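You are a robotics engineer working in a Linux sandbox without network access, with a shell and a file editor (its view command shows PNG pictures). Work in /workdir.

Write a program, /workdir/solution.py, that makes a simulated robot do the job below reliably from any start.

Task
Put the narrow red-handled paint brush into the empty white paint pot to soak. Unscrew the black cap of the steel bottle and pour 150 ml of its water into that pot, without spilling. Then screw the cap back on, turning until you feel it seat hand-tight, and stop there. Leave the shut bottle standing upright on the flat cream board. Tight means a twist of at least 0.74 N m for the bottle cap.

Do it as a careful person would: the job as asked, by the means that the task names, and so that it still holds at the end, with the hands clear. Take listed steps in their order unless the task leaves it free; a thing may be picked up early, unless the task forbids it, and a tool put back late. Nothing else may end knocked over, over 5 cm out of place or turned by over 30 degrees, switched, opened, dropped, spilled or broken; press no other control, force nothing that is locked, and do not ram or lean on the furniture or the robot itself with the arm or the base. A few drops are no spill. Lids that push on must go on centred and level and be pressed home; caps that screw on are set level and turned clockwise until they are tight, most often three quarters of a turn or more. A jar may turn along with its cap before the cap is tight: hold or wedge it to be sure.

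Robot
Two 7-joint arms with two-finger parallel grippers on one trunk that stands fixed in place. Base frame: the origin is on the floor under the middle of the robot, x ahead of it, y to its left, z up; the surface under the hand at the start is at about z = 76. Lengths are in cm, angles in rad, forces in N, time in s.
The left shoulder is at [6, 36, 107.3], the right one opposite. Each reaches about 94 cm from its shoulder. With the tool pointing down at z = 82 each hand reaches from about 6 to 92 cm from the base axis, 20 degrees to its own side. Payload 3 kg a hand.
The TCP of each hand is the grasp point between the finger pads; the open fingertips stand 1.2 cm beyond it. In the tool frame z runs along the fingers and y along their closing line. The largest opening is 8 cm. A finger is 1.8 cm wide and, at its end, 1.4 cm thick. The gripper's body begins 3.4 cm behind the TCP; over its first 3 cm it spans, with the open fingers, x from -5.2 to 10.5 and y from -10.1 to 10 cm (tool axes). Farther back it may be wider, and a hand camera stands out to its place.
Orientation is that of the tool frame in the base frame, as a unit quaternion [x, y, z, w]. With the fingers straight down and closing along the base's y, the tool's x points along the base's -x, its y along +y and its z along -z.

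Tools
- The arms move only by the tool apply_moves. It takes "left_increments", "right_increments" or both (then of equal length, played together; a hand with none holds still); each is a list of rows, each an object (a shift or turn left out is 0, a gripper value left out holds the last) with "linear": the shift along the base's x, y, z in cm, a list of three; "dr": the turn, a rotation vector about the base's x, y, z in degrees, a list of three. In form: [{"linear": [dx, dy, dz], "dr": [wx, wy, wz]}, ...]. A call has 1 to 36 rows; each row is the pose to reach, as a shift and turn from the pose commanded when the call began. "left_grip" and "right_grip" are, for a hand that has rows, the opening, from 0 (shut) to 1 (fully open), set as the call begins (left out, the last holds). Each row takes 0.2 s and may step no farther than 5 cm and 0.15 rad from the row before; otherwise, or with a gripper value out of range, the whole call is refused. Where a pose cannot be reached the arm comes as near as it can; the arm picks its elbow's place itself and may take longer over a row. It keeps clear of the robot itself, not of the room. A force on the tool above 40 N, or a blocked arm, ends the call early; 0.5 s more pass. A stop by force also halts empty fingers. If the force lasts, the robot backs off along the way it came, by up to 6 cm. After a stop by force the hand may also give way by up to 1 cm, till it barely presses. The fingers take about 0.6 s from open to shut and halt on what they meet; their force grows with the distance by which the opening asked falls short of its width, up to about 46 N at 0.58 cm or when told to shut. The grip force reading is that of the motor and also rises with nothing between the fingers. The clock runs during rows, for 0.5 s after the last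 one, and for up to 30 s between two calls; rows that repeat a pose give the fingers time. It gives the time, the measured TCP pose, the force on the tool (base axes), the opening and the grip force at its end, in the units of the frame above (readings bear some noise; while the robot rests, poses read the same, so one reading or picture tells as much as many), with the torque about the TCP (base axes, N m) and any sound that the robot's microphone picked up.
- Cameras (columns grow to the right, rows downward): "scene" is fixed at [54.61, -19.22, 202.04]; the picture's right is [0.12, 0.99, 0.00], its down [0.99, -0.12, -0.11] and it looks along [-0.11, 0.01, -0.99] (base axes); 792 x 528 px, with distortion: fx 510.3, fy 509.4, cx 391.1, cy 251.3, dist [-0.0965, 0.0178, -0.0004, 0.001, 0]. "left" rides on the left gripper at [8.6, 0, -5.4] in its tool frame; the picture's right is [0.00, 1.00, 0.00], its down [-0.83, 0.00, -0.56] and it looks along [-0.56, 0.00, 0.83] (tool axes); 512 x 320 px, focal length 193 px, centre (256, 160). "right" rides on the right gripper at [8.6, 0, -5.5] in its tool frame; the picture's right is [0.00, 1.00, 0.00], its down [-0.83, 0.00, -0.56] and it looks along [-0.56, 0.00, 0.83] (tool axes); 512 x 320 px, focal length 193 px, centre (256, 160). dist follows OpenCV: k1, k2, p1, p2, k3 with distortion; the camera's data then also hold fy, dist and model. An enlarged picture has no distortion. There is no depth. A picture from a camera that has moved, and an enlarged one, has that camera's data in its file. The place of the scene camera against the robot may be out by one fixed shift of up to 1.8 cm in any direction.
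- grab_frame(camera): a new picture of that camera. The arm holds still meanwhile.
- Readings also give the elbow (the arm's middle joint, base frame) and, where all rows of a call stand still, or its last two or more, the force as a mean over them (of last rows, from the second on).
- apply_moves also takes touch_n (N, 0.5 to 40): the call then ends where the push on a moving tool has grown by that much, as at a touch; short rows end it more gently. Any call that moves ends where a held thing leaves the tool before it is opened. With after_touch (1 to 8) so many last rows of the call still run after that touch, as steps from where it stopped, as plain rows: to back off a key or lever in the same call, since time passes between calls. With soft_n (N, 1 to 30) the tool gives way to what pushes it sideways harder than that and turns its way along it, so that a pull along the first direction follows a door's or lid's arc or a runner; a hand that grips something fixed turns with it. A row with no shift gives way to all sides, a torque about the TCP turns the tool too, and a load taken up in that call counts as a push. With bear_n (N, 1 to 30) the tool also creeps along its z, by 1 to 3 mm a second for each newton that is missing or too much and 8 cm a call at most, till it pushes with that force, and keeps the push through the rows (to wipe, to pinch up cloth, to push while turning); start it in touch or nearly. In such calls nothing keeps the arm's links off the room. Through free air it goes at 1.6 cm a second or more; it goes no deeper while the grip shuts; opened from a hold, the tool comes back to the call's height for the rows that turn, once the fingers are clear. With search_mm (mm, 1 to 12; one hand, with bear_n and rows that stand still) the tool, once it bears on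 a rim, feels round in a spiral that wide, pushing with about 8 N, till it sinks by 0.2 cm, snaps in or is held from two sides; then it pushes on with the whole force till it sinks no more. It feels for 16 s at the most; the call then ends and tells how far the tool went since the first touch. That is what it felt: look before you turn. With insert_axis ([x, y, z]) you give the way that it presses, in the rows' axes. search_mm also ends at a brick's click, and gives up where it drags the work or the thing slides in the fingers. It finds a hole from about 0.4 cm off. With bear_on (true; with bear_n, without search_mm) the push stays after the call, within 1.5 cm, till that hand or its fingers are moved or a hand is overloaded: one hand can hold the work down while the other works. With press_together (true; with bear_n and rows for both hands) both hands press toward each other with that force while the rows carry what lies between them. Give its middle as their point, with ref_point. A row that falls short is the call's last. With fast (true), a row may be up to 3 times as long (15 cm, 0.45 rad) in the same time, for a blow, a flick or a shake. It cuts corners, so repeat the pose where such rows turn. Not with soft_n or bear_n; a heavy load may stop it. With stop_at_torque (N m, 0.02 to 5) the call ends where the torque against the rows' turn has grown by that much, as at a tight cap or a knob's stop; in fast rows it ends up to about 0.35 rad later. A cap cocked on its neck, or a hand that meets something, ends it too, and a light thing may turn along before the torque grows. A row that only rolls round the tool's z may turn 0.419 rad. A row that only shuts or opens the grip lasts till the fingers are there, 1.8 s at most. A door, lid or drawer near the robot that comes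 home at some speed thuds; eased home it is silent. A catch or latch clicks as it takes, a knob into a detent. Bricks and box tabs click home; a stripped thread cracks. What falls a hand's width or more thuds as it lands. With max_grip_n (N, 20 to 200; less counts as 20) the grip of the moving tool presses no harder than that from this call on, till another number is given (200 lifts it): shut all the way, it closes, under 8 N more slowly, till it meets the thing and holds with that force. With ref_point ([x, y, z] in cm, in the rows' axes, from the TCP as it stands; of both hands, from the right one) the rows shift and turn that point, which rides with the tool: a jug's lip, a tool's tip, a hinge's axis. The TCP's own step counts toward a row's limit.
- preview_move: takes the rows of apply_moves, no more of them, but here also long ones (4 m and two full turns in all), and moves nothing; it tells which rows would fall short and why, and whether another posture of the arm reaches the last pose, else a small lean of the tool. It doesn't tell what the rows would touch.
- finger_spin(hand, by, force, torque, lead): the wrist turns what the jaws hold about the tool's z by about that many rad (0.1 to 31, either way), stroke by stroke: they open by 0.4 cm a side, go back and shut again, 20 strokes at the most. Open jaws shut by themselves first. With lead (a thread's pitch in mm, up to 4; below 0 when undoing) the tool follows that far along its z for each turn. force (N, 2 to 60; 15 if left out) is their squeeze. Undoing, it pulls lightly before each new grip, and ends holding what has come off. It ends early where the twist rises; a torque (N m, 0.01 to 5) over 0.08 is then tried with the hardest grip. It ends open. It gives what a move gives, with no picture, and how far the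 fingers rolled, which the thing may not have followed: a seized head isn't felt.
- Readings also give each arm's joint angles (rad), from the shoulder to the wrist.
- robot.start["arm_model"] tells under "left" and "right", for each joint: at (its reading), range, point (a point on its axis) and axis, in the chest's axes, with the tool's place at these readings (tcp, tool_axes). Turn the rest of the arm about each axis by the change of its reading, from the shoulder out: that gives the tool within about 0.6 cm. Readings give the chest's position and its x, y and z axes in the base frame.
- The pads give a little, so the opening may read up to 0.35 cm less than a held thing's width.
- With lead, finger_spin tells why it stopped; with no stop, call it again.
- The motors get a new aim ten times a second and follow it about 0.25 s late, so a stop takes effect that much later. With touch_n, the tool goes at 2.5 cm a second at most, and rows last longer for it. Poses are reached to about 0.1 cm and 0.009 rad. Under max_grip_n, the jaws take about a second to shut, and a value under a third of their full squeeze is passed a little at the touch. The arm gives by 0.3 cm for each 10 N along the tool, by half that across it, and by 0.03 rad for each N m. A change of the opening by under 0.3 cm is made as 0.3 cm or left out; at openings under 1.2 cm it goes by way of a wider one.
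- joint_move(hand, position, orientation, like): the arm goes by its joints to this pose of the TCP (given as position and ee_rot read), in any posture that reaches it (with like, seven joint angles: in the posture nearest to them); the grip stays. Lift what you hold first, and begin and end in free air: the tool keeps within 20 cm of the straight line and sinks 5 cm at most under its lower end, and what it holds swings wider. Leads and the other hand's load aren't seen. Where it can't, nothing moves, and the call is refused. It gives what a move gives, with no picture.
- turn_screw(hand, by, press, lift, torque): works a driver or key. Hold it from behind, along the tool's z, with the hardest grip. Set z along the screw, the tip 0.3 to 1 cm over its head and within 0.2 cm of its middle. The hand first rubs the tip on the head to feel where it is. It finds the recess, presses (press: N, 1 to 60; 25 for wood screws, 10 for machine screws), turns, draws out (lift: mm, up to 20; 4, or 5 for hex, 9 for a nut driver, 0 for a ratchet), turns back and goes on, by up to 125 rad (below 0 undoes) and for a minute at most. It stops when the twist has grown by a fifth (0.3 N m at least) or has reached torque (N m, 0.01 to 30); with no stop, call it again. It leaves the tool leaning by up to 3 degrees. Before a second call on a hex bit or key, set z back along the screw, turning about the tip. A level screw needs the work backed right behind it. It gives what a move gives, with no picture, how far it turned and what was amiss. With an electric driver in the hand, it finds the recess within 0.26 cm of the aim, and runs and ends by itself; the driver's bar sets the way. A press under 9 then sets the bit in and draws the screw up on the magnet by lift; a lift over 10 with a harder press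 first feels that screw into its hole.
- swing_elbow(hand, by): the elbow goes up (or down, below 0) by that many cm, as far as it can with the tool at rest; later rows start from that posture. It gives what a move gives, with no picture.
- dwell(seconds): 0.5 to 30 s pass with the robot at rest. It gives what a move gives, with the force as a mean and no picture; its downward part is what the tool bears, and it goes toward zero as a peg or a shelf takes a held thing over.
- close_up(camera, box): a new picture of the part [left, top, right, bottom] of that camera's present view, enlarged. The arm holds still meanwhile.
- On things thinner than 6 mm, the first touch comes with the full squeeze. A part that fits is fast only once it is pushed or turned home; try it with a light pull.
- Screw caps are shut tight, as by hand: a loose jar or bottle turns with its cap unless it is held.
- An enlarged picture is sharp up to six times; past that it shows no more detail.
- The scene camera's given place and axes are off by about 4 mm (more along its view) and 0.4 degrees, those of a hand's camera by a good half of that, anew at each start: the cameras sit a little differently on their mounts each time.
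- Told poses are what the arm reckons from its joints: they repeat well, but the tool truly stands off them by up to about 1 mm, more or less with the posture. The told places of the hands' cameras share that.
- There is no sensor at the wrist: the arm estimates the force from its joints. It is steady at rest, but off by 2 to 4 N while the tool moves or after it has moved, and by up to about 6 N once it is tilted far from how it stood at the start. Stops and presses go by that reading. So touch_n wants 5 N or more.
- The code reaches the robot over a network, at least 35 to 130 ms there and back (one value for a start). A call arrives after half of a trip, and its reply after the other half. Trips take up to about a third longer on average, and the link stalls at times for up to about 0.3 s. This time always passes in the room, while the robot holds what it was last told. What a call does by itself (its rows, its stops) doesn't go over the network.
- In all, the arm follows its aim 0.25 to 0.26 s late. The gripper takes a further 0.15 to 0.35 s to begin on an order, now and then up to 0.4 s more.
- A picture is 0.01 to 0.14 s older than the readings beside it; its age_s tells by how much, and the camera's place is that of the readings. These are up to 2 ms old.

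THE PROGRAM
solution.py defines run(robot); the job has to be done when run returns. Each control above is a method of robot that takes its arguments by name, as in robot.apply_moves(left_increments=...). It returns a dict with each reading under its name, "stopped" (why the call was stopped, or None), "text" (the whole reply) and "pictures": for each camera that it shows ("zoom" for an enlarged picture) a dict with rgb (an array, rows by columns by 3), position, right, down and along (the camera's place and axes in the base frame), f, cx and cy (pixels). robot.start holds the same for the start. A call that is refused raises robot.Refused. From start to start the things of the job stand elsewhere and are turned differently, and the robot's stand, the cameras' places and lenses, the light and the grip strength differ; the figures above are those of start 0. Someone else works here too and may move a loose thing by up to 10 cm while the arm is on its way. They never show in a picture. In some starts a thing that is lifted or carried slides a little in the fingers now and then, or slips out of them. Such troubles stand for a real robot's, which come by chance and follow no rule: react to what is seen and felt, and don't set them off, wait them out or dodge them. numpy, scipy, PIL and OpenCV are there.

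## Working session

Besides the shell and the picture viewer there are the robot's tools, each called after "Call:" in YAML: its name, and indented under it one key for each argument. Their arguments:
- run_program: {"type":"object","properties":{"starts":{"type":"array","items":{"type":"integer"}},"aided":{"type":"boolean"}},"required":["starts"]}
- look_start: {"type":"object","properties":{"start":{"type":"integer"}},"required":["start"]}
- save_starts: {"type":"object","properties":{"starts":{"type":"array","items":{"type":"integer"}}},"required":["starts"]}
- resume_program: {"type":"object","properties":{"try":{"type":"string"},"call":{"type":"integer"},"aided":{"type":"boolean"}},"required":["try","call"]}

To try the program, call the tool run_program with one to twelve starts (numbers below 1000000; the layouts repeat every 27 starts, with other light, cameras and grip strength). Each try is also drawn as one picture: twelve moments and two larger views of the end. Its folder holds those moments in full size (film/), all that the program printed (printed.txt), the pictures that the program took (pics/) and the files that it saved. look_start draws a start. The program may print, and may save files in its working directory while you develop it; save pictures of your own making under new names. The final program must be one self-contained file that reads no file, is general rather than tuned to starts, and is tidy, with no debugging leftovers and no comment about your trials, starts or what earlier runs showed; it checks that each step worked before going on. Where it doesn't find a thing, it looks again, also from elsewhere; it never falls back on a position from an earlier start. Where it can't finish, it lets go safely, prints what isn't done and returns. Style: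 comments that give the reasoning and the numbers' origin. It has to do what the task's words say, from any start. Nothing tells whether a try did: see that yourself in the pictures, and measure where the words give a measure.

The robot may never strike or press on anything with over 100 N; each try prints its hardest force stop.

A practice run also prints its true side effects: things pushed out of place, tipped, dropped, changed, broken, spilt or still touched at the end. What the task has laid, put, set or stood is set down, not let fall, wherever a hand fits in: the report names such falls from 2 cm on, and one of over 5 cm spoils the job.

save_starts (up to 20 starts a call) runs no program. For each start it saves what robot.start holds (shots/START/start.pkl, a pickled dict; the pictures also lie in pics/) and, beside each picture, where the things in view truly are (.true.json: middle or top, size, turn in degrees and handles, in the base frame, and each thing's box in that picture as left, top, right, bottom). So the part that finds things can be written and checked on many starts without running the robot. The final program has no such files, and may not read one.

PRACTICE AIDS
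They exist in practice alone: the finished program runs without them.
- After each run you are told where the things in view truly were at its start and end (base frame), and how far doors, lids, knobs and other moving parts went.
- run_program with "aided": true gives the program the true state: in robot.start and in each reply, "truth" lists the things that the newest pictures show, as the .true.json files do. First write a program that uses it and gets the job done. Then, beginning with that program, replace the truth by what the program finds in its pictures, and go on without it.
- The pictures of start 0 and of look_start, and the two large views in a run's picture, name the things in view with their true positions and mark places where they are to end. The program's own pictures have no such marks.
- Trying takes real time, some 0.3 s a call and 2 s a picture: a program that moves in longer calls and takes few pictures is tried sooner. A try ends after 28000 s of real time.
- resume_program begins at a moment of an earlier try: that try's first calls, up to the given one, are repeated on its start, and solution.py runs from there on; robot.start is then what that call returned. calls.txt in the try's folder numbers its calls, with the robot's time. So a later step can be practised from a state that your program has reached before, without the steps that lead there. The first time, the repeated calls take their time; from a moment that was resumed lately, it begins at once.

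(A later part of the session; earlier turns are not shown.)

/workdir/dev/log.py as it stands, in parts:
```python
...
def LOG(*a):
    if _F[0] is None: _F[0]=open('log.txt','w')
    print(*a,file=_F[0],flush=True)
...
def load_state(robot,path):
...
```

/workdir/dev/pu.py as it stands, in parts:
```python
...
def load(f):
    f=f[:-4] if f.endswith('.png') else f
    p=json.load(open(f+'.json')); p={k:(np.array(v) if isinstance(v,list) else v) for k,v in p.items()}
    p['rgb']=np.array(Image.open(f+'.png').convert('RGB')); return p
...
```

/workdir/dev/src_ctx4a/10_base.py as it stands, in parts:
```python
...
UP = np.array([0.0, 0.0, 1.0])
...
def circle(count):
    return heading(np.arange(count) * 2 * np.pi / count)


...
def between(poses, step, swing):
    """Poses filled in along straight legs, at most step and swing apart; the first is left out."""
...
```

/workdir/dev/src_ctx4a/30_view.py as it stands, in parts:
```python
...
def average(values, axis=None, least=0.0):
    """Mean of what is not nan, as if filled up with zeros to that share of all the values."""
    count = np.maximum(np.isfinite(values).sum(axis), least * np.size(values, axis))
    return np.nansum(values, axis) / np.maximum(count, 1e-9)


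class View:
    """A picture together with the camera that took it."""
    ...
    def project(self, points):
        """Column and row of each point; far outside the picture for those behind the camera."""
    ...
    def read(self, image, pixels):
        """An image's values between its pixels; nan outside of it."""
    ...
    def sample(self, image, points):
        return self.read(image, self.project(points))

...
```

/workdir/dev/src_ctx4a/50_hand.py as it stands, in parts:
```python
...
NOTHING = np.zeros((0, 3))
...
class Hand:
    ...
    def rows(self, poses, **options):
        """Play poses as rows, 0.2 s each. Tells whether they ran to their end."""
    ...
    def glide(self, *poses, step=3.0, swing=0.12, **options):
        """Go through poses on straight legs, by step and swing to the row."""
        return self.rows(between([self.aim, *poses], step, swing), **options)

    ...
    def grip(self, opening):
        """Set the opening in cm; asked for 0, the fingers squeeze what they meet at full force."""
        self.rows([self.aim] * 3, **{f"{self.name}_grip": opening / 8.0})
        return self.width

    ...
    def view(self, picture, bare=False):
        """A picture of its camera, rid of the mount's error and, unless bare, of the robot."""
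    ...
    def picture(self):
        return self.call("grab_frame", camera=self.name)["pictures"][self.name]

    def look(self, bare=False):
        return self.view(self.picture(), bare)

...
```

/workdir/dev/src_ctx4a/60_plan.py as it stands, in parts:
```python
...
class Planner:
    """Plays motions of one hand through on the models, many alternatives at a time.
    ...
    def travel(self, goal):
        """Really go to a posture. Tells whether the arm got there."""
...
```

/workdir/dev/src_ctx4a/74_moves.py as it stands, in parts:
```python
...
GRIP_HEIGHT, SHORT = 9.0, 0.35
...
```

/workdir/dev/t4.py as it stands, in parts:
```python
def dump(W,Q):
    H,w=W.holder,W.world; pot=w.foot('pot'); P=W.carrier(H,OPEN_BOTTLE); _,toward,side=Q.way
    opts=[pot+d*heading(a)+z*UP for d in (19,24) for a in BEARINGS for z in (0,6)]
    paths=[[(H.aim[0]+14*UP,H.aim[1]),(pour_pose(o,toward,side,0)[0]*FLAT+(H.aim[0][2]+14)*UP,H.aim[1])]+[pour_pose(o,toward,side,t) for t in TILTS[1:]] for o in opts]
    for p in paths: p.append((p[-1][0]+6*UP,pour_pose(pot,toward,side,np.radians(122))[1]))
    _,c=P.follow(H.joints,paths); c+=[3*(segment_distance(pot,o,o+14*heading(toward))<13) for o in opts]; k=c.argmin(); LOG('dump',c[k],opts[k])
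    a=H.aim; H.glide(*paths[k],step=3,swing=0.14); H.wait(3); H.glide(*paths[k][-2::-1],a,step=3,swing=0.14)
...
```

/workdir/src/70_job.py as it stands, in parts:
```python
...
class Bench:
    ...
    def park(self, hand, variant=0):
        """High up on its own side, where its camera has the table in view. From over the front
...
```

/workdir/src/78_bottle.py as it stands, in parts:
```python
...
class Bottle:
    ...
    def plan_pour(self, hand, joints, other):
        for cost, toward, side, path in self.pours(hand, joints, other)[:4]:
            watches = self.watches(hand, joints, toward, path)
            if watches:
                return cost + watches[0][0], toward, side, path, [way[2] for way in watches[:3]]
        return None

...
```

```bash
cd /workdir; cat src/80_cap.py src/82_pour.py src/90_run.py; cat dev/log.py dev/t4.py dev/tl.sh dev/build.sh
```

```text
# ----------------------------------------------------------------------------------- the cap

PITCH = 0.42              # by which the cap rises in a turn
FREE_RISE = 0.45          # how much higher than when tight the cap rests once it is undone
TIGHT = 1.05              # N m: the 0.74 asked for, and twice the error of the reading


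class Cap:
    """Takes the cap off and screws it on, in strokes of half a turn. In between, the turner keeps it."""

    def __init__(self, bottle):
        self.bottle, self.world = bottle, bottle.world
        self.place = self.angle = self.joints = None       # the turner's, where the cap came off
        self.seen = self.mouth = None      # how it then sat in the fingers, and where the mouth was

    @property
    def hand(self):
        return self.bottle.turner

    def go_over(self, angles, costs):
        bottle = self.bottle
        ways = bottle.turns(self.hand, bottle.held_foot(), angles, bottle.holder.bulk(load=NOTHING), costs)
        for _, angle, joints, _ in ways[:3]:
            if Planner(self.hand, self.world).travel(joints):
                return angle
        raise GiveUp("the cap is out of reach")

    def twist(self, place, start, end, rise=0.0, swing=0.14, **options):
        poses = [(place + share * rise * UP, downward(start + share * (end - start))) for share in (0.5, 1)]
        return self.hand.glide(*poses, swing=swing, **options)

    def regrip(self, place, start, end):
        """The open fingers pass over the lug, not round it: they would clear it by 2 mm only."""
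        hand = self.hand
        hand.grip(8.0)
        hand.glide((place + 2.5 * UP, downward(start)), step=1.3)
        self.twist(place + 2.5 * UP, start, end, swing=0.4)
        hand.glide((place, downward(end)), step=1.0)
        hand.grip(0.0)

    def look(self):
        """The bottle's foot as the turner finds it, and the lug's bearing. Between two pictures
        the hand turns by half a turn, so that its camera's errors cancel."""
        hand, foot = self.hand, self.bottle.held_foot()
        angle = self.go_over(BEARINGS, 0.4 * np.abs(wrap(BEARINGS)))
        views = [hand.zoom(foot + CAP_BAND * UP, 5.5)]
        self.twist(hand.aim[0], angle, angle + np.pi, swing=0.4)
        views.append(hand.zoom(foot + CAP_BAND * UP, 5.5))
        feet, scores = zip(*[refine_cap(view, foot) for view in views])
        contrast = sum(np.maximum(lug_contrast(view, seen), 0) for view, seen in zip(views, feet))
        LOG('cap', foot, feet, scores, np.degrees(LUG_BEARINGS[contrast.argmax()]), contrast.max(), TRUE.get('steel bottle'))
        return np.mean(feet, 0) if min(scores) > 0.4 else foot, LUG_BEARINGS[contrast.argmax()]

    def see_mouth(self):
        near = self.bottle.held_foot() + MOUTH * UP
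        place, score = find_mouth(self.hand.zoom(near, 4.0), near)
        LOG('mouth', place, score, near)
        return place if score > 0.5 else near

    def take(self):
        """Grip the cap for a stroke. The fingers close square to the camera's bearing, and must
        miss the lug. Gives the TCP's place and that bearing."""
        hand = self.hand
        hand.release()
        foot, lug = self.look()
        for _ in range(3):
            off = np.tile([0, -0.35, 0.35, -0.7, 0.7], 2)
            angle = self.go_over(lug + off + np.repeat([0, np.pi], 5), np.abs(off))
            above, grip = cap_path(foot, angle)[:2]
            hand.glide(above, (grip[0] + 3 * UP, grip[1]), step=2.0)
            if hand.glide(grip, step=0.4, touch_n=8.0) and abs(hand.grip(0.0) - 2 * CAP_RADIUS) < 0.25:
                return grip[0], angle
            hand.release()
            hand.glide(above)
            lug = angle + np.pi / 2
        raise GiveUp("cannot grip the cap")

    def unscrew(self):
        hand, (start, angle) = self.hand, self.take()
        for stroke in range(8):
            rise = min(stroke * PITCH / 2, FREE_RISE)
            if stroke:
                self.regrip(start + rise * UP, angle + np.pi, angle)
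            self.twist(start + rise * UP, angle, angle + 0.4, swing=0.05)
            self.twist(start + rise * UP, angle + 0.4, angle + np.pi, rise=min(PITCH / 2, FREE_RISE - rise))
            # The thread is a good turn long. A cap still on it holds against a light pull.
            if stroke >= 2:
                self.place, self.angle, self.seen = hand.aim[0], angle, hand.see_load()
                if not hand.feel(1.5 * UP, 8.0):
                    hand.load, self.bottle.holder.load = HELD_CAP, OPEN_BOTTLE
                    hand.shift(6.5 * UP, step=1.0)
                    self.joints, self.mouth = hand.joints, self.see_mouth()
                    return
        raise GiveUp("the cap does not come off")

    def seat(self):
        """Set the cap on the neck and grip it there on its axis. It has about 1 mm of play, so it
        goes back by the differences between like pictures, in which the camera's errors cancel."""
        hand, level = self.hand, downward(self.angle + np.pi)
        if not Planner(hand, self.world).travel(self.joints):
            raise GiveUp("the cap cannot be brought back to the bottle")
        moved = (self.see_mouth() - self.mouth) * FLAT
        shift, spin, match = cap_slide(self.seen, hand.see_load())
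        LOG('slide', shift, np.degrees(Rotation.from_matrix(spin).as_rotvec()), match, moved)
        tool = level @ spin.T
        place = self.place + moved - tool @ shift
        hand.glide((place + 2 * UP, tool), step=1.5)
        hand.feel(-2.4 * UP)
        LOG('cap seat', hand.pose[0] - place)
        if hand.pose[0][2] > place[2] + 0.5:               # on the mouth's rim it is 1.1 cm too high
            hand.rows([hand.aim] * 3, bear_n=6.0, search_mm=5.0)
            LOG('cap search', hand.pose[0] - place)
        if hand.pose[0][2] > place[2] + 0.5:
            hand.shift(7 * UP, step=1.0)
            return False
        hand.load, self.bottle.holder.load = NOTHING, SHUT_BOTTLE
        if norm(shift) > 0.1:
            place = hand.pose[0] + tool @ shift
            hand.grip(7.0)
            hand.glide((place, level), step=0.5)
            hand.grip(0.0)
        return True

    def twists(self):
        """What each hand feels of a clockwise twist on the cap, in N m."""
        return np.array([self.hand.reading("moment")[2], -self.bottle.holder.reading("moment")[2]])

    def tighten(self):
        """Turn the cap clockwise under a light push until the twist begins to rise, then on in
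        small steps of about 0.2 N m each. Gives how far it turned till it was tight, or None."""
        hand, last = self.hand, self.angle
        axis, snug = hand.pose[0] * FLAT, False
        for stroke in range(5):
            if stroke:
                self.regrip(axis + hand.pose[0] * UP, last, last + np.pi)
            left, unloaded = np.pi, self.twists()
            while left > (-0.22 if snug else 0.05):
                place, stopped = axis + hand.aim[0] * UP, False
                if snug:
                    left -= 0.09
                    hand.glide((place, downward(last + left)))
                else:
                    stopped = not self.twist(place, last + left, last, swing=0.1, bear_n=5.0, stop_at_torque=0.55)
                    left = np.pi / 2 + wrap(bearing(-hand.aim[1][:, 0]) - last - np.pi / 2)
                twist = (self.twists() - unloaded).mean()
                LOG('tighten', stroke, round(left, 2), self.twists() - unloaded, hand.pose[0][2], TRUE.get('bottle cap'))
                if twist > TIGHT:
                    return (stroke + 1) * np.pi - left
                snug = stopped or twist > 0.2
        return None

    def screw_on(self):
        """The cap takes about a turn. One that is tight much sooner sits askew, and is set anew."""
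        for attempt in range(3):
            if attempt:
                self.unscrew()
            if not any(self.seat() for _ in range(3)):
                raise GiveUp("the cap does not go onto the neck")
            turned = self.tighten()
            LOG('turned', turned)
            self.hand.release()
            self.hand.shift(9 * UP, step=2.0)
            if turned and turned > 4.0:
                return
        raise GiveUp("the cap does not get tight")


# ---------------------------------------------------------------------------------- the pour

class Pour:
    """Tips the open bottle over the pot, little by little, while the turner reads the water level."""

    def __init__(self, bottle):
        self.bottle, self.bench, self.world = bottle, bottle.bench, bottle.world
        self.gauge = self.way = None
        self.tilt = self.poured = 0.0

    def bring_to_pot(self):
        """Carry the bottle up to the pot, which is looked at before and after that way."""
        hand, watcher = self.bottle.holder, self.bottle.turner
        for _ in range(5):
            plan = self.bottle.plan_pour(hand, hand.joints, (NOTHING, []))
            if plan is None:
                raise GiveUp("the pot is out of reach")
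            _, toward, side, path, watches = plan
            if not any(Planner(watcher, self.world).travel(joints) for joints in watches):
                raise GiveUp("cannot look into the pot")
            if not self.bench.check_pot(watcher):
                continue
            if not self.bottle.carry(path[:4]):
                raise GiveUp("the bottle does not get to the pot")
            if self.bench.check_pot(watcher):
                self.gauge = Gauge(watcher, self.world)
                self.way = on_table(self.gauge.foot), toward, side
                LOG('gauge', self.gauge.foot, self.gauge.score, self.gauge.in_sight.mean(), toward, side)
                return
        raise GiveUp("the pot does not stay in sight")

    def tip_to(self, goal, swing):
        tilts, self.tilt = np.linspace(self.tilt, goal, int(abs(goal - self.tilt) / 0.1) + 2)[1:], goal
        return self.bottle.holder.glide(*[pour_pose(*self.way, tilt) for tilt in tilts], step=2.5, swing=swing)

    def let_run(self):
        """Tip on until enough is in the pot or on its way. What a step frees runs out within about
        1.2 s, and tipping back takes 0.5 s to stop the stream. Each step frees a third of what is
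        still missing, so that the stream ends thin and the water calm."""
        readings = self.bottle.holder.readings
        volume, rate = self.poured, 0.0
        while volume + 0.5 * rate < WANTED - 2 and self.tilt < TILTS[-1]:
            then, missing = readings["time"], WANTED - volume - 1.2 * rate
            more = np.clip(missing / 3, 3, 25) if missing > 2 else 0.0
            yields = max((capacity(self.tilt) - capacity(self.tilt + 0.04)) / 0.04, 600)      # ml/rad
            if not self.tip_to(min(self.tilt + more / yields, TILTS[-1]), 0.05):
                raise GiveUp("the bottle met something over the pot")
            before, volume = volume, self.gauge.read()
            rate = max(volume - before, 0) / (readings["time"] - then)
            LOG('pour', readings["time"], round(np.degrees(self.tilt), 1), round(volume, 1), round(rate, 1), round(np.degrees(np.arccos(self.bottle.holder.pose[1][2, 0])), 1))

    def dose(self):
        """Running water reads too high at times. So it is read again at rest, and topped up."""
        self.tip_to(TILTS[2], 0.1)
        for _ in range(5):
            self.let_run()
            reached = self.tilt
            self.tip_to(reached - 0.14, 0.13)
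            self.bottle.holder.wait(2.0)
            self.poured = self.gauge.read()
            LOG('calm', self.bottle.holder.readings["time"], self.poured)
            if self.poured > WANTED - 6 or reached >= TILTS[-1]:
                return
            self.tip_to(reached - 0.02, 0.015)

    def run(self):
        self.bring_to_pot()
        try:
            self.dose()
        finally:
            self.tip_to(0.0, 0.1)
        LOG('final', self.gauge.read())


# ----------------------------------------------------------------------------------- the job

def run(robot):
    bench = Bench(robot)
    bottle = Bottle(bench)
    cap, pour = Cap(bottle), Pour(bottle)
    steps = [("the brush is not in the pot", [lambda: bench.survey(list(SURE)), BrushWork(bench).run]),
             ("the water is not poured", [bottle.hold, cap.unscrew, pour.run]),
             ("the cap is not tight", [bottle.put_back, cap.screw_on]),
             ("the bottle is not on the board", [bottle.put_away])]
    try:
        while steps:
            for action in steps[0][1]:
                action()
            del steps[0]
    except (GiveUp, robot.Refused) as reason:
        print(f"Stopped, since {reason}. Not done: {'; '.join(left for left, _ in steps)}.")
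    else:
        print(f"Done, with {pour.poured:.0f} ml in the pot.")
# ---- dev logging (goes to log.txt in the run folder)
import pickle,time as _time
_F=[None]; _T0=_time.time(); DRY=False
def LOG(*a):
    if _F[0] is None: _F[0]=open('log.txt','w')
    print(*a,file=_F[0],flush=True)
np.set_printoptions(precision=2,suppress=True,linewidth=200)
_call=Hand.call
_N=[0]; TRUE={}
_NAMES=dict(pot='paint pot',bottle='steel bottle',board='sample board',brush='narrow paint brush',cap='bottle cap')
def _logged(self,control,**a):
    try: r=_call(self,control,**a)
    except self.robot.Refused as e:
        _N[0]+=1; LOG('REFUSED',control,self.name,e); raise
    _N[0]+=1; h=self.name
    for t in r.get('truth',[]):
        o=TRUE.get(t['name'])
        if o and norm(np.array(o['centre'])-t['centre'])>1.5 and min(norm(x.pose[0]-t['centre']) for x in(self,self.other))>16: LOG('MOVED',t['name'],o['centre'],t['centre'],o.get('yaw'),t.get('yaw'),t.get('tilt'))
    TRUE.update({t['name']:t for t in r.get('truth',[])})
    if control not in('grab_frame','close_up'):
        extra=[l for l in r['text'].split('\n') if not l.startswith(('left_','right_','chest','time','left joints','right joints','stops so far'))]
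        opt={k:v for k,v in a.items() if k not in('position','orientation','like','hand') and 'increments' not in k}
        LOG(f"#{_N[0]} {control[:5]} t{r.get('time')} R{int(_time.time()-_T0)} {h[0]}",r.get(h+'_position'),'F',r.get(h+'_ft_force'),'M',r.get(h+'_moment'),'w',r.get(h+'_grip_width'),'q',np.round(r.get(h+'_joint angles'),2).tolist(),opt or '',*(extra and ['!!']+extra))
        for hh in (self,):
            for nm in ('steel bottle','bottle cap','narrow paint brush'):
                t=[t for t in r.get('truth',[]) if t['name']==nm]
                if t and len(hh.load) and norm(np.array(t[0]['centre'])-hh.pose[0])<10: LOG('    held',nm[-6:],hh.pose[1].T@(t[0]['centre']-hh.pose[0]),'tilt',t[0].get('tilt'),round(np.degrees(np.arccos(min(1,np.abs(hh.pose[1][2,[0,2]]).max())))))
    else: LOG(f"#{_N[0]} pic {a.get('camera')} R{int(_time.time()-_T0)}")
    return r
Hand.call=_logged
_find=find
def find(thing,views,near=None):
    p,s=_find(thing,views,near); t=TRUE.get(_NAMES[thing])
    LOG('  find',thing,len(views),p,round(s,2),*(['err',p[:2]-t['centre'][:2],round(np.degrees(wrap(p[2]-np.radians(t['yaw']))),1) if thing=='brush' else ''] if t and p is not None else []))
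    return p,s
def _trace(cls,*names):
    for n in names:
        def mk(f,n=n):
            def g(*a,**k):
                t=_time.process_time(); r=f(*a,**k); s=repr(r).replace('\n',' ').replace('array','').replace('np.float64','').replace('  ',' ')
                LOG(f'  <{n} {_time.process_time()-t:.1f}s',s[:170]); return r
            return g
        if isinstance(cls,dict): cls[n]=mk(cls[n])
        else: setattr(cls,n,mk(getattr(cls,n)))
Hand.__repr__=lambda s:s.name
_trace(globals(),'camera_error','find_leaning_brush','table_edges')
_trace(BrushWork,'plan','pick','put_in','lay_down')
_trace(Bottle,'plan_hold','take','take_for','lower','stands_on_board')
_trace(Cap,'go_over')
def _plain(o):
    return {k:(v.name if isinstance(v,Hand) else v) for k,v in vars(o).items() if k not in('bench','world','gauge','bottle')}
def save_state(B,name,W=None,C=None,P=None):
    c=_plain(C) if C else {}
    if c.get('seen'): c['seen']=(vars(c['seen'][0]),*c['seen'][1:])
    pickle.dump(dict(n=_N[0],world=vars(B.world),edge=B.edge,scene=B.scene_cloth,w=_plain(W) if W else {},c=c,p=_plain(P) if P else {},hands=[{k:v for k,v in vars(h).items() if k not in('robot','other','readings','arm')} for h in B.hands]),open(name+'.pkl','wb')); LOG('STATE',name,_N[0])
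def load_state(robot,path):
    S=pickle.load(open(path,'rb'))
    st=pickle.load(open(path.rsplit('/',1)[0]+'/start.pkl','rb')); rd=dict(st); rd.update(robot.start)
    class Rb:
        start=st
        def __getattr__(s,k): return getattr(robot,k)
    B=Bench.__new__(Bench); B.left,B.right=B.hands=[Hand(Rb(),k,rd) for k in('left','right')]; B.left.other,B.right.other=B.right,B.left
    B.world=World.__new__(World); vars(B.world).update(S['world']); B.edge=S['edge']; B.scene_cloth=S['scene']; _N[0]=S['n']
    for h,d in zip(B.hands,S['hands']): vars(h).update(d)
    W=Bottle(B); C=Cap(W); P=Pour(W)
    for k,v in S['w'].items(): setattr(W,k,getattr(B,v) if isinstance(v,str) and v in('left','right') else v)
    vars(C).update(S['c']); vars(P).update(S['p'])
    if C.seen: v=View.__new__(View); vars(v).update(C.seen[0]); C.seen=(v,*C.seen[1:])
    pickle.dump(st,open('start.pkl','wb'))
    return B,W,C,P
_init=Bench.__init__
def _init2(self,robot):
    pickle.dump({k:v for k,v in robot.start.items() if k!='pictures'},open('start.pkl','wb')); _init(self,robot)
Bench.__init__=_init2
def dump(W,Q):
    H,w=W.holder,W.world; pot=w.foot('pot'); P=W.carrier(H,OPEN_BOTTLE); _,toward,side=Q.way
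    opts=[pot+d*heading(a)+z*UP for d in (19,24) for a in BEARINGS for z in (0,6)]
    paths=[[(H.aim[0]+14*UP,H.aim[1]),(pour_pose(o,toward,side,0)[0]*FLAT+(H.aim[0][2]+14)*UP,H.aim[1])]+[pour_pose(o,toward,side,t) for t in TILTS[1:]] for o in opts]
    for p in paths: p.append((p[-1][0]+6*UP,pour_pose(pot,toward,side,np.radians(122))[1]))
    _,c=P.follow(H.joints,paths); c+=[3*(segment_distance(pot,o,o+14*heading(toward))<13) for o in opts]; k=c.argmin(); LOG('dump',c[k],opts[k])
    a=H.aim; H.glide(*paths[k],step=3,swing=0.14); H.wait(3); H.glide(*paths[k][-2::-1],a,step=3,swing=0.14)
def run(robot):
    """MODE: A wet+dump, B dry+dump, D dry, W wet"""
    B=Bench(robot); W=Bottle(B); C=Cap(W); P=Pour(W)
    if MODE in 'BD': P.dose=lambda:P.tip_to(TILTS[3],0.1)
    try:
        B.survey(list(SURE)); BrushWork(B).run(); save_state(B,'brush')
        W.hold(); save_state(B,'hold',W); C.unscrew(); save_state(B,'open',W,C)
        P.run(); save_state(B,'poured',W,C,P)
        if MODE in 'AB': B.park(W.turner); dump(W,P); return
        W.put_back(); save_state(B,'back',W,C); C.screw_on(); save_state(B,'shut',W,C); W.put_away(); print('DONE',round(P.poured))
    except GiveUp as e: print('GIVEUP',e); LOG('GIVEUP',e)
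    except Exception as e:
        import traceback; LOG(traceback.format_exc()); print('EXC',repr(e))
MODE='D'
#!/bin/bash
# tl.sh run from-pattern n : compact log
awk -v p="$2" '$0~p{f=1} f' runs/$1/log.txt | grep -v ' pic \|^    held' | sed -e 's/ q \[[^]]*\]//' -e 's/ M \[[^]]*\]//' -e 's/ R[0-9]* / /' | cut -c1-${4:-170} | head -${3:-30}
#!/bin/bash
cd /workdir; cat src/*.py "$@" > solution.py; python3 -c "import ast;ast.parse(open('solution.py').read())"; wc -l solution.py
```

```bash
cd /workdir; for s in 3 7; do echo == $s; grep -n 'STATE' runs/024_start$s/log.txt; awk '/STATE open/{f=1} f' runs/024_start$s/log.txt | grep -v ' pic ' | sed -e 's/ q \[[^]]*\]//' -e 's/ R[0-9]* / /' | cut -c1-260 | tail -14; done; cat dev/slides.py
```

```text
== 3
63:STATE brush 36
79:STATE hold 45
117:STATE open 77
STATE open 77
#78 joint t148.3 l [41.02, -7.05, 109.61] F [-0.4, 0.6, -1.3] M [-0.36, -0.02, 0.07] w 4.94 
    held le cap [ 0.84  0.02 -0.83] tilt 8 9
#79 joint t150.1 l [56.59, 16.99, 103.02] F [-0.1, 0.1, -0.9] M [-0.22, 0.09, 0.0] w 4.94 
    held le cap [ 0.86  0.02 -0.87] tilt 40 41
#80 joint t151.1 l [59.25, 24.62, 99.14] F [0.7, 0.2, 0.2] M [-0.17, 0.17, 0.27] w 4.94 
    held le cap [ 0.84  0.04 -0.8 ] tilt 38 38
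  find pot 1 [54.63 12.83  0.  ] 0.85 err [0.23 0.23] 
#82 apply t156.2 r [72.02, 5.64, 89.03] F [-8.4, -6.2, 25.9] M [-0.44, 0.18, -0.05] w 6.42 
    held bottle [-1.13 -0.01  0.27] tilt 0 0
GIVEUP the bottle does not get to the pot
== 7
64:STATE brush 38
88:STATE hold 51
126:STATE open 83
STATE open 83
#84 joint t143.6 l [47.27, 30.35, 99.2] F [-2.1, -1.9, -0.7] M [0.36, 0.05, 0.15] w 4.98 
    held le cap [-0.49  0.37 -0.63] tilt 38 38
  find pot 1 [42.47 17.9   0.  ] 0.64 err [ 0.17 -0.  ] 
#86 apply t148.1 r [59.97, 11.29, 89.0] F [-9.8, -6.9, 25.3] M [-0.09, -0.16, -0.11] w 6.41 
    held bottle [-1.1  -0.01  0.11] tilt 0 0
GIVEUP the bottle does not get to the pot
import sys,re,numpy as np
for f in sys.argv[1:]:
    last={}; out=[]; cur=''
    for l in open(f+'/log.txt'):
        if l.startswith('#'): cur=' '.join(l.split()[:5])
        m=re.match(r'\s+held (.{6}) \[(.*)\] tilt (\S+) (\d+)',l)
        if m:
            k=(m[1],cur[-1]); v=np.array(m[2].split(),float); dt=float(m[3])-float(m[4])
            if k not in last or np.abs(v-last[k]).max()>0.22: out.append(f'   {cur} {m[1]} {v} tilt {m[3]}/{m[4]}'); last[k]=v
    print(f); print('\n'.join(out[:14]))
```

```bash
cd /workdir; ls runs/024_start3 runs/024_start3/film; tail -8 runs/024_start3/calls.txt | cut -c1-400; cat runs/024_start3/printed.txt | tail; python3 dev/slides.py runs/024_start{2,3,4,7,8,9,10,11,12,13,14,15} 2>&1 | cut -c1-120
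```

```text
runs/024_start3:
brush.pkl
calls.txt
film
film.png
hold.pkl
log.txt
open.pkl
pics
printed.txt
solution.py
start.pkl

runs/024_start3/film:
00_0s.png
01_5s.png
02_17s.png
03_34s.png
04_49s.png
05_62s.png
06_80s.png
07_92s.png
08_104s.png
09_125s.png
10_141s.png
11_156s.png
75 143.8 s apply_moves
76 145.8 s apply_moves
77 146.0 s close_up
78 148.3 s joint_move
79 150.1 s joint_move
80 151.1 s joint_move
81 151.3 s grab_frame
82 156.2 s apply_moves
GIVEUP the bottle does not get to the pot
runs/024_start2
   #15 apply t22.7 R47 l  brush [0.79 0.01 0.78] tilt 0/0
   #44 apply t66.2 R154 l  brush [-8.86  0.    0.84] tilt 0/0
   #103 apply t172.2 R443 l le cap [ 0.55  0.06 -0.77] tilt 0/0
   #109 apply t181.1 R478 r bottle [ 2.91 -0.04  0.18] tilt 0/0
runs/024_start3
   #17 apply t28.3 R58 r  brush [-8.73 -0.07 -0.5 ] tilt 0/9
   #76 apply t145.8 R377 l le cap [ 0.76  0.02 -0.83] tilt 0/0
   #82 apply t156.2 R416 r bottle [-1.13 -0.01  0.27] tilt 0/0
runs/024_start4
   #15 apply t22.4 R47 l  brush [-2.91  0.11  1.93] tilt 0/17
runs/024_start7
   #18 apply t28.8 R57 r  brush [-8.52  0.02  0.86] tilt 0/0
   #20 joint t33.4 R69 r  brush [-8.44  0.    1.51] tilt 37/33
   #82 apply t140.8 R358 l le cap [-0.41  0.4  -0.74] tilt 0/0
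   #86 apply t148.1 R386 r bottle [-1.1  -0.01  0.11] tilt 0/0
runs/024_start8
   #16 apply t24.8 R57 l  brush [8.23 0.1  3.39] tilt 0/17
   #78 apply t134.4 R349 l le cap [-0.67 -0.01 -0.66] tilt 0/0
   #82 apply t141.2 R373 r bottle [2.83 0.01 0.02] tilt 0/0
runs/024_start9
   #15 apply t23.3 R55 l  brush [-8.85  0.05  0.69] tilt 0/1
   #77 apply t137.0 R351 r le cap [-0.52 -0.03 -0.79] tilt 0/0
   #84 apply t150.6 R397 l bottle [2.99 0.02 0.01] tilt 0/0
runs/024_start10
   #17 apply t25.5 R57 r  brush [-8.81  0.01  0.74] tilt 0/0
   #77 apply t137.0 R342 l le cap [ 0.51 -0.36 -0.66] tilt 0/0
   #81 apply t144.8 R368 r bottle [2.93 0.08 0.22] tilt 0/0
runs/024_start11
   #17 apply t25.3 R54 l  brush [-8.32 -0.09  3.51] tilt 0/17
   #79 apply t132.9 R359 l le cap [ 0.42  0.04 -0.74] tilt 0/0
   #84 apply t141.0 R389 r bottle [2.89 0.   0.2 ] tilt 0/0
runs/024_start12
   #16 apply t23.0 R48 l  brush [-8.51  0.04 -0.37] tilt 0/9
   #86 apply t137.9 R396 l le cap [ 0.54  0.02 -0.77] tilt 0/0
   #93 apply t149.3 R444 r bottle [2.94 0.04 0.24] tilt 0/0
runs/024_start13
   #17 apply t26.6 R54 r  brush [3.24 0.05 1.99] tilt 0/17
   #47 apply t75.1 R160 l  brush [-8.68  0.03  0.74] tilt 0/0
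   #108 apply t184.9 R432 l le cap [-0.69  0.01 -0.78] tilt 0/0
   #113 apply t193.0 R460 r bottle [2.98 0.09 0.34] tilt 0/0
runs/024_start14
   #15 apply t24.1 R51 l  brush [-9.03  0.07  0.81] tilt 0/0
   #80 apply t147.1 R398 l le cap [ 0.59 -0.   -0.73] tilt 0/0
   #86 apply t157.2 R435 r bottle [ 2.91 -0.02  0.07] tilt 0/0
runs/024_start15
   #16 apply t25.6 R57 l  brush [-8.65 -0.01  0.77] tilt 0/0
   #75 apply t127.8 R334 l le cap [ 0.71 -0.24 -0.81] tilt 0/0
   #81 apply t136.5 R362 r bottle [ 2.68 -0.07  0.38] tilt 1/0
```

```bash
cd /workdir; sed -i "s/if k not in('bench','world','gauge','bottle')/if k not in('bench','world','gauge','bottle','dose')/" dev/log.py
cat > dev/e7.py <<'E'
def run(robot):
    B,W,C,P=load_state(robot,'/workdir/runs/024_start3/open.pkl')
    hand,watcher=W.holder,W.turner
    _,toward,side,path,watches=W.plan_pour(hand,hand.joints,(NOTHING,[]))
    any(Planner(watcher,B.world).travel(j) for j in watches)
    watcher.look()
    LOG('path',[p[0] for p in path[:4]],hand.aim[0])
    poses=between([hand.aim,*path[:4]],2.5,0.1)
    for i in range(0,len(poses),2):
        hand.rows(poses[i:i+2]); LOG('aim',poses[i:i+2][-1][0],hand.readings['text'][-300:].replace('\n',' | '))
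E
dev/build.sh dev/log.py dev/e7.py
```

```text
2079 solution.py
```

Call:
resume_program:
  try: "runs/024_start3"
  call: 77
  aided: true

```text
start 3: the program ran to its end; ended at 163 s after 15 calls; force stops 0; side effects: flask is still touched; flask/cap is still touched; picture: runs/025_start3/film.png
truly, at the start (base frame, cm): narrow paint brush middle [34.6, 36.4, 76.7], turned -7.0 degrees; paint pot middle [54.4, 12.6, 82.0], turned -113.0 degrees; steel bottle middle [35.3, -13.9, 87.9], turned 32.0 degrees; sample board middle [32.4, -34.1, 76.6], turned -69.0 degrees; bottle cap middle [35.8, -13.6, 100.5], turned 32.0 degrees; tin lid middle [54.0, 53.0, 88.8], turned -75.0 degrees; wide paint brush middle [77.9, 29.6, 76.7], turned -86.0 degrees; carrier bag middle [82.7, -23.2, 77.1]
truly, at the end (base frame, cm): narrow paint brush middle [56.2, 13.9, 84.6], turned -147.0 degrees; paint pot middle [54.4, 12.6, 82.0], turned -113.0 degrees; steel bottle middle [72.2, 6.1, 87.9], turned 19.0 degrees; sample board middle [32.4, -34.1, 76.6], turned -69.0 degrees; bottle cap middle [59.8, 24.6, 100.2], turned -49.0 degrees; wide paint brush middle [77.9, 29.6, 76.7], turned -86.0 degrees; tin lid middle [54.0, 53.0, 88.8], turned -75.0 degrees; carrier bag middle [82.7, -23.2, 77.1]; pole grip middle [92.5, 30.0, 77.9], slid to -0.0 (shut 0.0, open 36.0); navy paint tin middle [54.0, 53.0, 82.2], turned -75.0 degrees; lid middle [71.0, 54.0, 84.8], turned -80.0 degrees; wall filler tub middle [71.0, 54.0, 80.5], turned -80.0 degrees; masking tape middle [100.0, 37.0, 77.2], turned -90.0 degrees
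truly, parts that move: pole grip slides from 0 (shut) to 360 (open) mm: -0 at the start, -0 to -0 on the way, -0 at the end
```

```bash
cd /workdir; grep -v ' pic ' runs/025_start3/log.txt | sed -e 's/ q \[[^]]*\]//' -e 's/ R[0-9]* / /' | cut -c1-150 | grep -v '^aim' | tail -26; grep '^aim' runs/025_start3/log.txt | cut -c1-30 | tr '\n' ' '; grep '^aim' runs/025_start3/log.txt | tail -1
```

```text
    held le cap [ 0.82 -0.04 -0.82] tilt 40 40
#80 joint t151.2 l [59.24, 24.66, 99.13] F [0.3, -0.2, 0.3] M [-0.05, 0.08, 0.24] w 4.94 
    held le cap [ 0.82  0.02 -0.84] tilt 38 38
path [array([ 35.23, -14.27,  89.  ]), array([53.58, -4.34, 89.  ]), array([71.94,  5.59, 89.  ]), array([71.94,  5.59, 87.7 ])] [ 35.19 -14.21  85.  
#82 apply t152.5 r [35.18, -14.29, 88.91] F [-0.4, -0.8, -4.8] M [-0.21, -0.17, -0.15] w 6.42 
    held bottle [-0.8   0.02  0.6 ] tilt 0 1
#83 apply t153.5 r [39.28, -12.02, 89.08] F [-2.0, -2.5, 0.9] M [-0.3, -0.09, -0.21] w 6.42 
    held bottle [-1.18  0.08  0.51] tilt 0 0
#84 apply t154.6 r [43.39, -9.87, 89.06] F [-1.7, -3.1, 0.5] M [-0.3, -0.03, -0.21] w 6.42 
    held bottle [-1.16  0.04  0.57] tilt 0 0
#85 apply t155.6 r [47.43, -7.67, 89.06] F [-2.4, -4.0, 3.4] M [-0.44, -0.26, -0.18] w 6.42 
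    held bottle [-1.16  0.07  0.57] tilt 0 0
#86 apply t156.7 r [51.61, -5.41, 89.06] F [-1.7, -2.3, 0.4] M [-0.31, -0.17, -0.16] w 6.42 
    held bottle [-1.16  0.06  0.51] tilt 0 0
#87 apply t157.7 r [55.58, -3.23, 89.03] F [-1.8, -1.2, 0.9] M [-0.23, -0.18, -0.03] w 6.42 
    held bottle [-1.13  0.04  0.64] tilt 0 0
#88 apply t158.8 r [59.7, -1.01, 89.05] F [-1.8, -2.7, 2.2] M [-0.36, -0.02, -0.04] w 6.42 
    held bottle [-1.15 -0.01  0.62] tilt 0 0
#89 apply t159.8 r [63.82, 1.16, 89.06] F [0.2, -4.0, 1.4] M [-0.41, -0.12, 0.17] w 6.42 
    held bottle [-1.16  0.05  0.57] tilt 0 0
#90 apply t160.9 r [67.86, 3.4, 89.03] F [-2.3, -3.2, 1.6] M [-0.31, -0.09, -0.02] w 6.42 
    held bottle [-1.13 -0.04  0.62] tilt 0 0
#91 apply t161.9 r [71.93, 5.55, 89.04] F [0.4, -2.2, 2.7] M [-0.5, -0.09, 0.28] w 6.42 
    held bottle [-1.14 -0.03  0.58] tilt 0 0
#92 apply t162.8 r [71.95, 5.57, 89.03] F [-6.4, -5.7, 26.8] M [-0.64, 0.29, 0.1] w 6.42 
    held bottle [-1.13  0.06  0.58] tilt 0 0
aim [ 35.23 -14.27  89.  ] p_f aim [ 39.31 -12.06  89.  ] _gr aim [43.39 -9.86 89.  ] _force aim [47.47 -7.65 89.  ] 6.42 | aim [51.54 -5.44 89.  ] ight_g aim [55.62 -3.24 89.  ] ht_gri aim [59.7  -1.03 89.  ] ight_g aim [63.78  1.17 89.  ] ght_gr aim [67.86  3.38 89.  ] ght_gr aim [71.94  5.59 89.  ] ht_gri aim [71.94  5.59 87.7 ] p_forc aim [71.94  5.59 87.7 ] p_force: 49.7 | right_joint angles: [0.147, 0.902, 0.328, 1.587, 2.049, 0.984, 0.438] | right_elbow: [34.9, -29.08, 120.78] | right joints allow a turn about the tool's z of: [1.745, -4.538] | chest position: [-0.1, -0.04, 107.31] | chest axes: [[1.0, 0.0, 0.0008], [0.0, 1.0, 0.0002], [-0.0008, -0.0002, 1.0]]
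```

```bash
cd /workdir; cat > dev/e7.py <<'E'
def run(robot):
    import os
    d=[x for x in ('024_start3','024_start7','024_start9') if abs(pickle.load(open('/workdir/runs/'+x+'/open.pkl','rb'))['hands'][0]['aim'][0]-robot.start['left_position']).max()<0.5][0]
    B,W,C,P=load_state(robot,'/workdir/runs/'+d+'/open.pkl')
    hand,watcher=W.holder,W.turner
    B.park(watcher)
    out=[]
    a=hand.aim
    for dz in (0,0.5,1,2,3,4):
        if dz:
            hand.grip(7.4); hand.glide((a[0]+dz*UP,a[1])); hand.grip(0.0)
        pic=hand.picture(); out.append((dz,pic,hand.pose,hand.mount,hand.cloth))
    pickle.dump(out,open('sag.pkl','wb'))
E
dev/build.sh dev/log.py dev/e7.py; grep STATE runs/024_start9/log.txt
```

```text
2082 solution.py
STATE brush 31
STATE hold 46
STATE open 78
    pickle.dump(dict(n=_N[0],world=vars(B.world),edge=B.edge,scene=B.scene_cloth,w=_plain(W) if W else {},c=c,p=_plain(P) if P else {},hands=[{k:v for k,v in vars(h).items() if k not in('robot','other','readings','arm')} for h in B.hands]),open(name+'.pkl','wb')); LOG('STATE',name,_N[0])
```

Call:
resume_program:
  try: "runs/024_start3"
  call: 77
  aided: true

```text
start 3: the program ran to its end; ended at 171 s after 23 calls; force stops 0; side effects: flask is still touched; flask/cap is still touched; picture: runs/026_start3/film.png
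truly, at the start (base frame, cm): narrow paint brush middle [34.6, 36.4, 76.7], turned -7.0 degrees; paint pot middle [54.4, 12.6, 82.0], turned -113.0 degrees; steel bottle middle [35.3, -13.9, 87.9], turned 32.0 degrees; sample board middle [32.4, -34.1, 76.6], turned -69.0 degrees; bottle cap middle [35.8, -13.6, 100.5], turned 32.0 degrees; tin lid middle [54.0, 53.0, 88.8], turned -75.0 degrees; wide paint brush middle [77.9, 29.6, 76.7], turned -86.0 degrees; carrier bag middle [82.7, -23.2, 77.1]
truly, at the end (base frame, cm): narrow paint brush middle [56.2, 13.9, 84.6], turned -147.0 degrees; paint pot middle [54.4, 12.6, 82.0], turned -113.0 degrees; steel bottle middle [35.1, -13.7, 87.9], turned 48.0 degrees; sample board middle [32.4, -34.1, 76.6], turned -69.0 degrees; bottle cap middle [30.4, 27.4, 128.5], turned -178.0 degrees
```

```bash
cd /workdir; ls runs/026_start3/pics | head -20; cat dev/sheet.py | head -20; python3 dev/sheet.py 3 500 $(ls runs/026_start3/pics/*right*.png | tail -6)
```

```text
100_zoom.json
100_zoom.png
103_right.json
103_right.png
108_right.json
108_right.png
112_right.json
112_right.png
117_right.json
117_right.png
121_right.json
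121_right.png
125_right.json
125_right.png
import sys,glob
from PIL import Image, ImageDraw
def sheet(files,out='dev/v.png',cols=3,w=512,gamma=0.75):
    ims=[Image.open(f).convert('RGB') for f in files]
    ims=[i.resize((w,int(i.height*w/i.width)),Image.LANCZOS).point(lambda v:int(255*(v/255)**gamma)) for i in ims]
    h=max(i.height for i in ims); rows=(len(ims)+cols-1)//cols
    W=Image.new('RGB',(w*cols,h*rows))
    for k,(i,f) in enumerate(zip(ims,files)):
        ImageDraw.Draw(i).text((3,3),f.split('/')[-1] if 'runs' not in f else f.split('/')[1]+' '+f.split('/')[-1],fill=(255,255,0)); W.paste(i,((k%cols)*w,(k//cols)*h))
    W.save(out)
if __name__=='__main__':
    cols,w=int(sys.argv[1]),int(sys.argv[2]); sheet(sys.argv[3:],cols=cols,w=w)
```

View /workdir/dev/v.png

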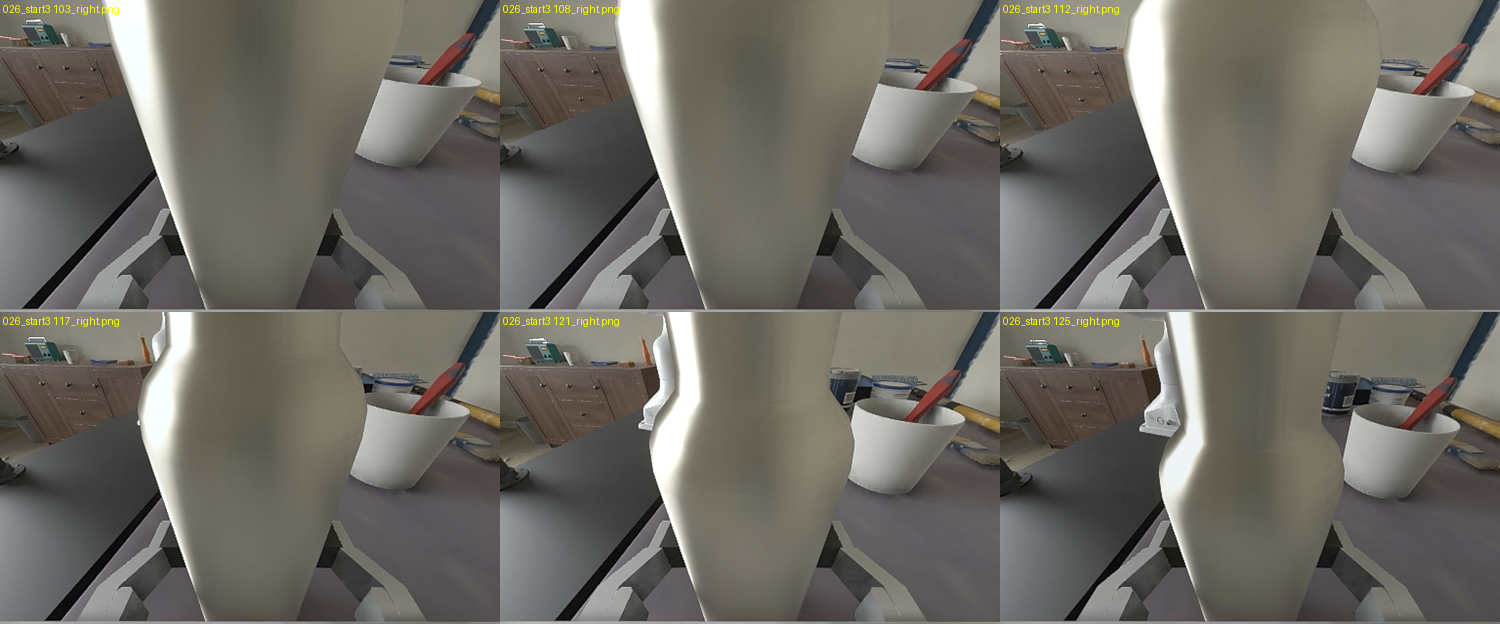

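```bash
cd /workdir; head -20 dev/off.py; cat > dev/s1.py <<'E'
import glob,pickle,numpy as np,cv2
exec(''.join(open(f).read() for f in sorted(glob.glob('src/*.py'))))
D=pickle.load(open('runs/026_start3/sag.pkl','rb'))
def outline(view,place,tool,ups,sag,depth,aside,lean,prof):
    eye=(view.eye-place)@tool
    h=GRIP_HEIGHT+ups+sag
    r=np.interp(h,*prof); sl=(np.interp(h+.2,*prof)-np.interp(h-.2,*prof))/.4
    z=depth+lean*ups
    c=np.clip((r-sl*(ups-eye[0]))/(z-eye[2]),-1,1); s=np.sqrt(1-c*c)
    return [np.stack(np.broadcast_arrays(ups,aside+k*r*s,z-r*c),-1) for k in(-1,1)]
H=np.array([16,16.5,17,17.5,18,18.5,19,19.5,20,20.5]); R0=np.array([3.28,3.28,3.28,3.25,3.1,2.85,2.5,2.15,2.08,2.08])
views=[]
for dz,pic,(p,t),m,cl in D:
    v=View(pic); v.eye+=t@m; v.col=np.log(cv2.GaussianBlur(v.rgb,(0,0),1.0)+10); views.append((dz,v,p,t))
ups=np.linspace(1,9,80)
def sc(x,gap):
    tot=0
    for k,(dz,v,p,t) in enumerate(views):
        for o in outline(v,p,t,ups,dz,x[10+k],x[16],0,(H,x[:10])):
            a,b=(v.sample(v.col,p+(o+[0,g,0])@t.T) for g in(-gap,gap))
            tot+=average(np.tanh(6*np.abs(a-b).max(-1)))
    return -tot/12
x=np.r_[R0,[0.35]*6,0]
for gap in (0.12,0.06,0.03):
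    x=optimize.minimize(sc,x,args=(gap,),method='Powell',options=dict(xtol=1e-3,direc=np.eye(17)*0.05)).x; print(x.round(2),sc(x,gap))
ims=[]
for k,(dz,v,p,t) in enumerate(views):
    im=v.rgb.astype(np.uint8).copy()
    for o in outline(v,p,t,ups,dz,x[10+k],x[16],0,(H,x[:10])):
        for q in v.project(p+o@t.T): cv2.circle(im,tuple(np.round(q).astype(int)),0,(255,0,0))
    ims.append(im)
cv2.imwrite('dev/v.png',np.vstack([np.hstack(ims[:3]),np.hstack(ims[3:])])[...,::-1])
E
python3 dev/s1.py
```

```text
import pickle,sys,time,glob,numpy as np
src=''.join(open(f).read() for f in sorted(glob.glob('/workdir/src/*.py')))
exec(compile(src,'solution_src','exec'))
class FakeRobot:
    Refused=RuntimeError
    def __init__(s,n): s.start=pickle.load(open(f'/workdir/shots/{n}/start.pkl','rb'))
def hands(n):
    r=FakeRobot(n); rd=dict(r.start); L,R=Hand(r,'left',rd),Hand(r,'right',rd); L.other,R.other=R,L
    return r,L,R
np.set_printoptions(precision=2,suppress=True,linewidth=200)
def survey(n,cal=True):
    D=pickle.load(open(sorted(glob.glob(f'/workdir/runs/01[234]_start{n}/survey.pkl'))[-1],'rb'))
    r,L,R=hands(n); L.readings.update(D['rd']); L.aim,R.aim=L.pose,R.pose
    views=[]
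    for c,p in D['pics']:
        if c=='scene':
            v=View(p); v.hide_balls(*L.bulk()); v.hide_balls(*R.bulk()); v.doubt=1.5
        else:
            h={'left':L,'right':R}[c]
            if cal: h.mount=camera_error(View(p),*h.pose)[0]
[ 2.99  3.11  3.07  3.07  3.02  2.83  2.65  2.13  2.03  2.2   0.26  0.34
  0.38  0.31  0.34  0.34 -0.  ] -0.9001147508621217
[ 3.02  3.07  3.06  3.05  3.06  2.9   2.66  2.16  1.95  1.95  0.28  0.34
  0.35  0.3   0.29  0.35 -0.01] -0.8442654569943747
[ 3.03  3.08  3.07  3.07  3.05  2.89  2.69  2.15  1.94  1.93  0.31  0.38
  0.36  0.3   0.3   0.27 -0.02] -0.7246363162994385
```

View /workdir/dev/v.png

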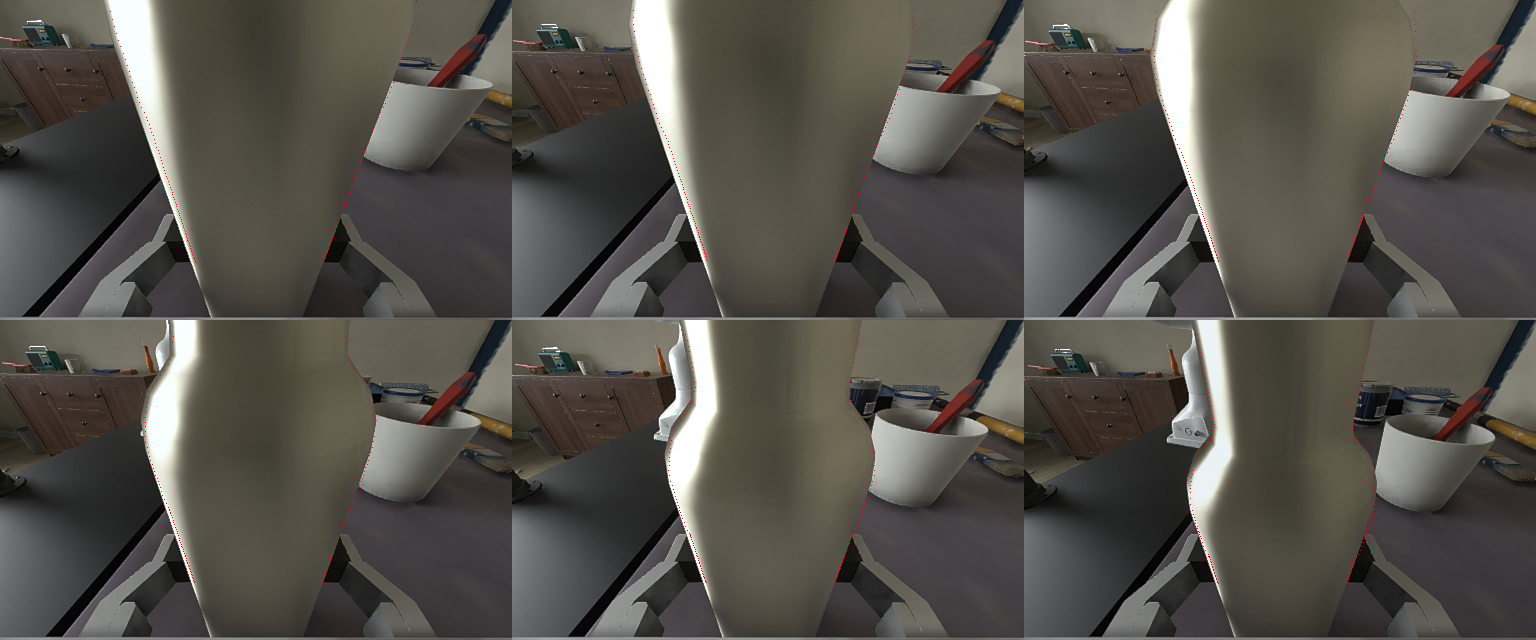

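```bash
cd /workdir; python3 - <<'E'
s=open('dev/s1.py').read()
s=s.replace("x=np.r_[R0,[0.35]*6,0]","x=np.r_[[3.28,3.28,3.28,3.28,3.24,3.08,2.8,2.3,2.08,2.08],[0.65]*6,0,0]")
s=s.replace("def sc(x,gap):\n","def sc(x,gap):\n    x[:3]=3.28\n").replace("x[16],0,","x[16],x[17],").replace("np.eye(17)*0.05","np.eye(18)*np.r_[[0.05]*17,0.005]").replace("(0.12,0.06,0.03)","(0.06,0.03,0.02)")
open('dev/s1.py','w').write(s)
E
python3 dev/s1.py
```

```text
[ 3.28  3.28  3.28  3.24  3.18  3.08  2.81  2.32  2.14  2.1   0.68  0.75
  0.72  0.66  0.72  0.63 -0.08 -0.01] -0.9022769411404926
[ 3.28  3.28  3.28  3.26  3.2   3.09  2.81  2.28  2.14  2.09  0.66  0.73
  0.72  0.65  0.68  0.64 -0.08 -0.01] -0.8465662439664204
[ 3.28  3.28  3.28  3.28  3.23  3.1   2.83  2.29  2.12  2.11  0.56  0.65
  0.64  0.56  0.61  0.59 -0.07  0.01] -0.8083965619405111
```

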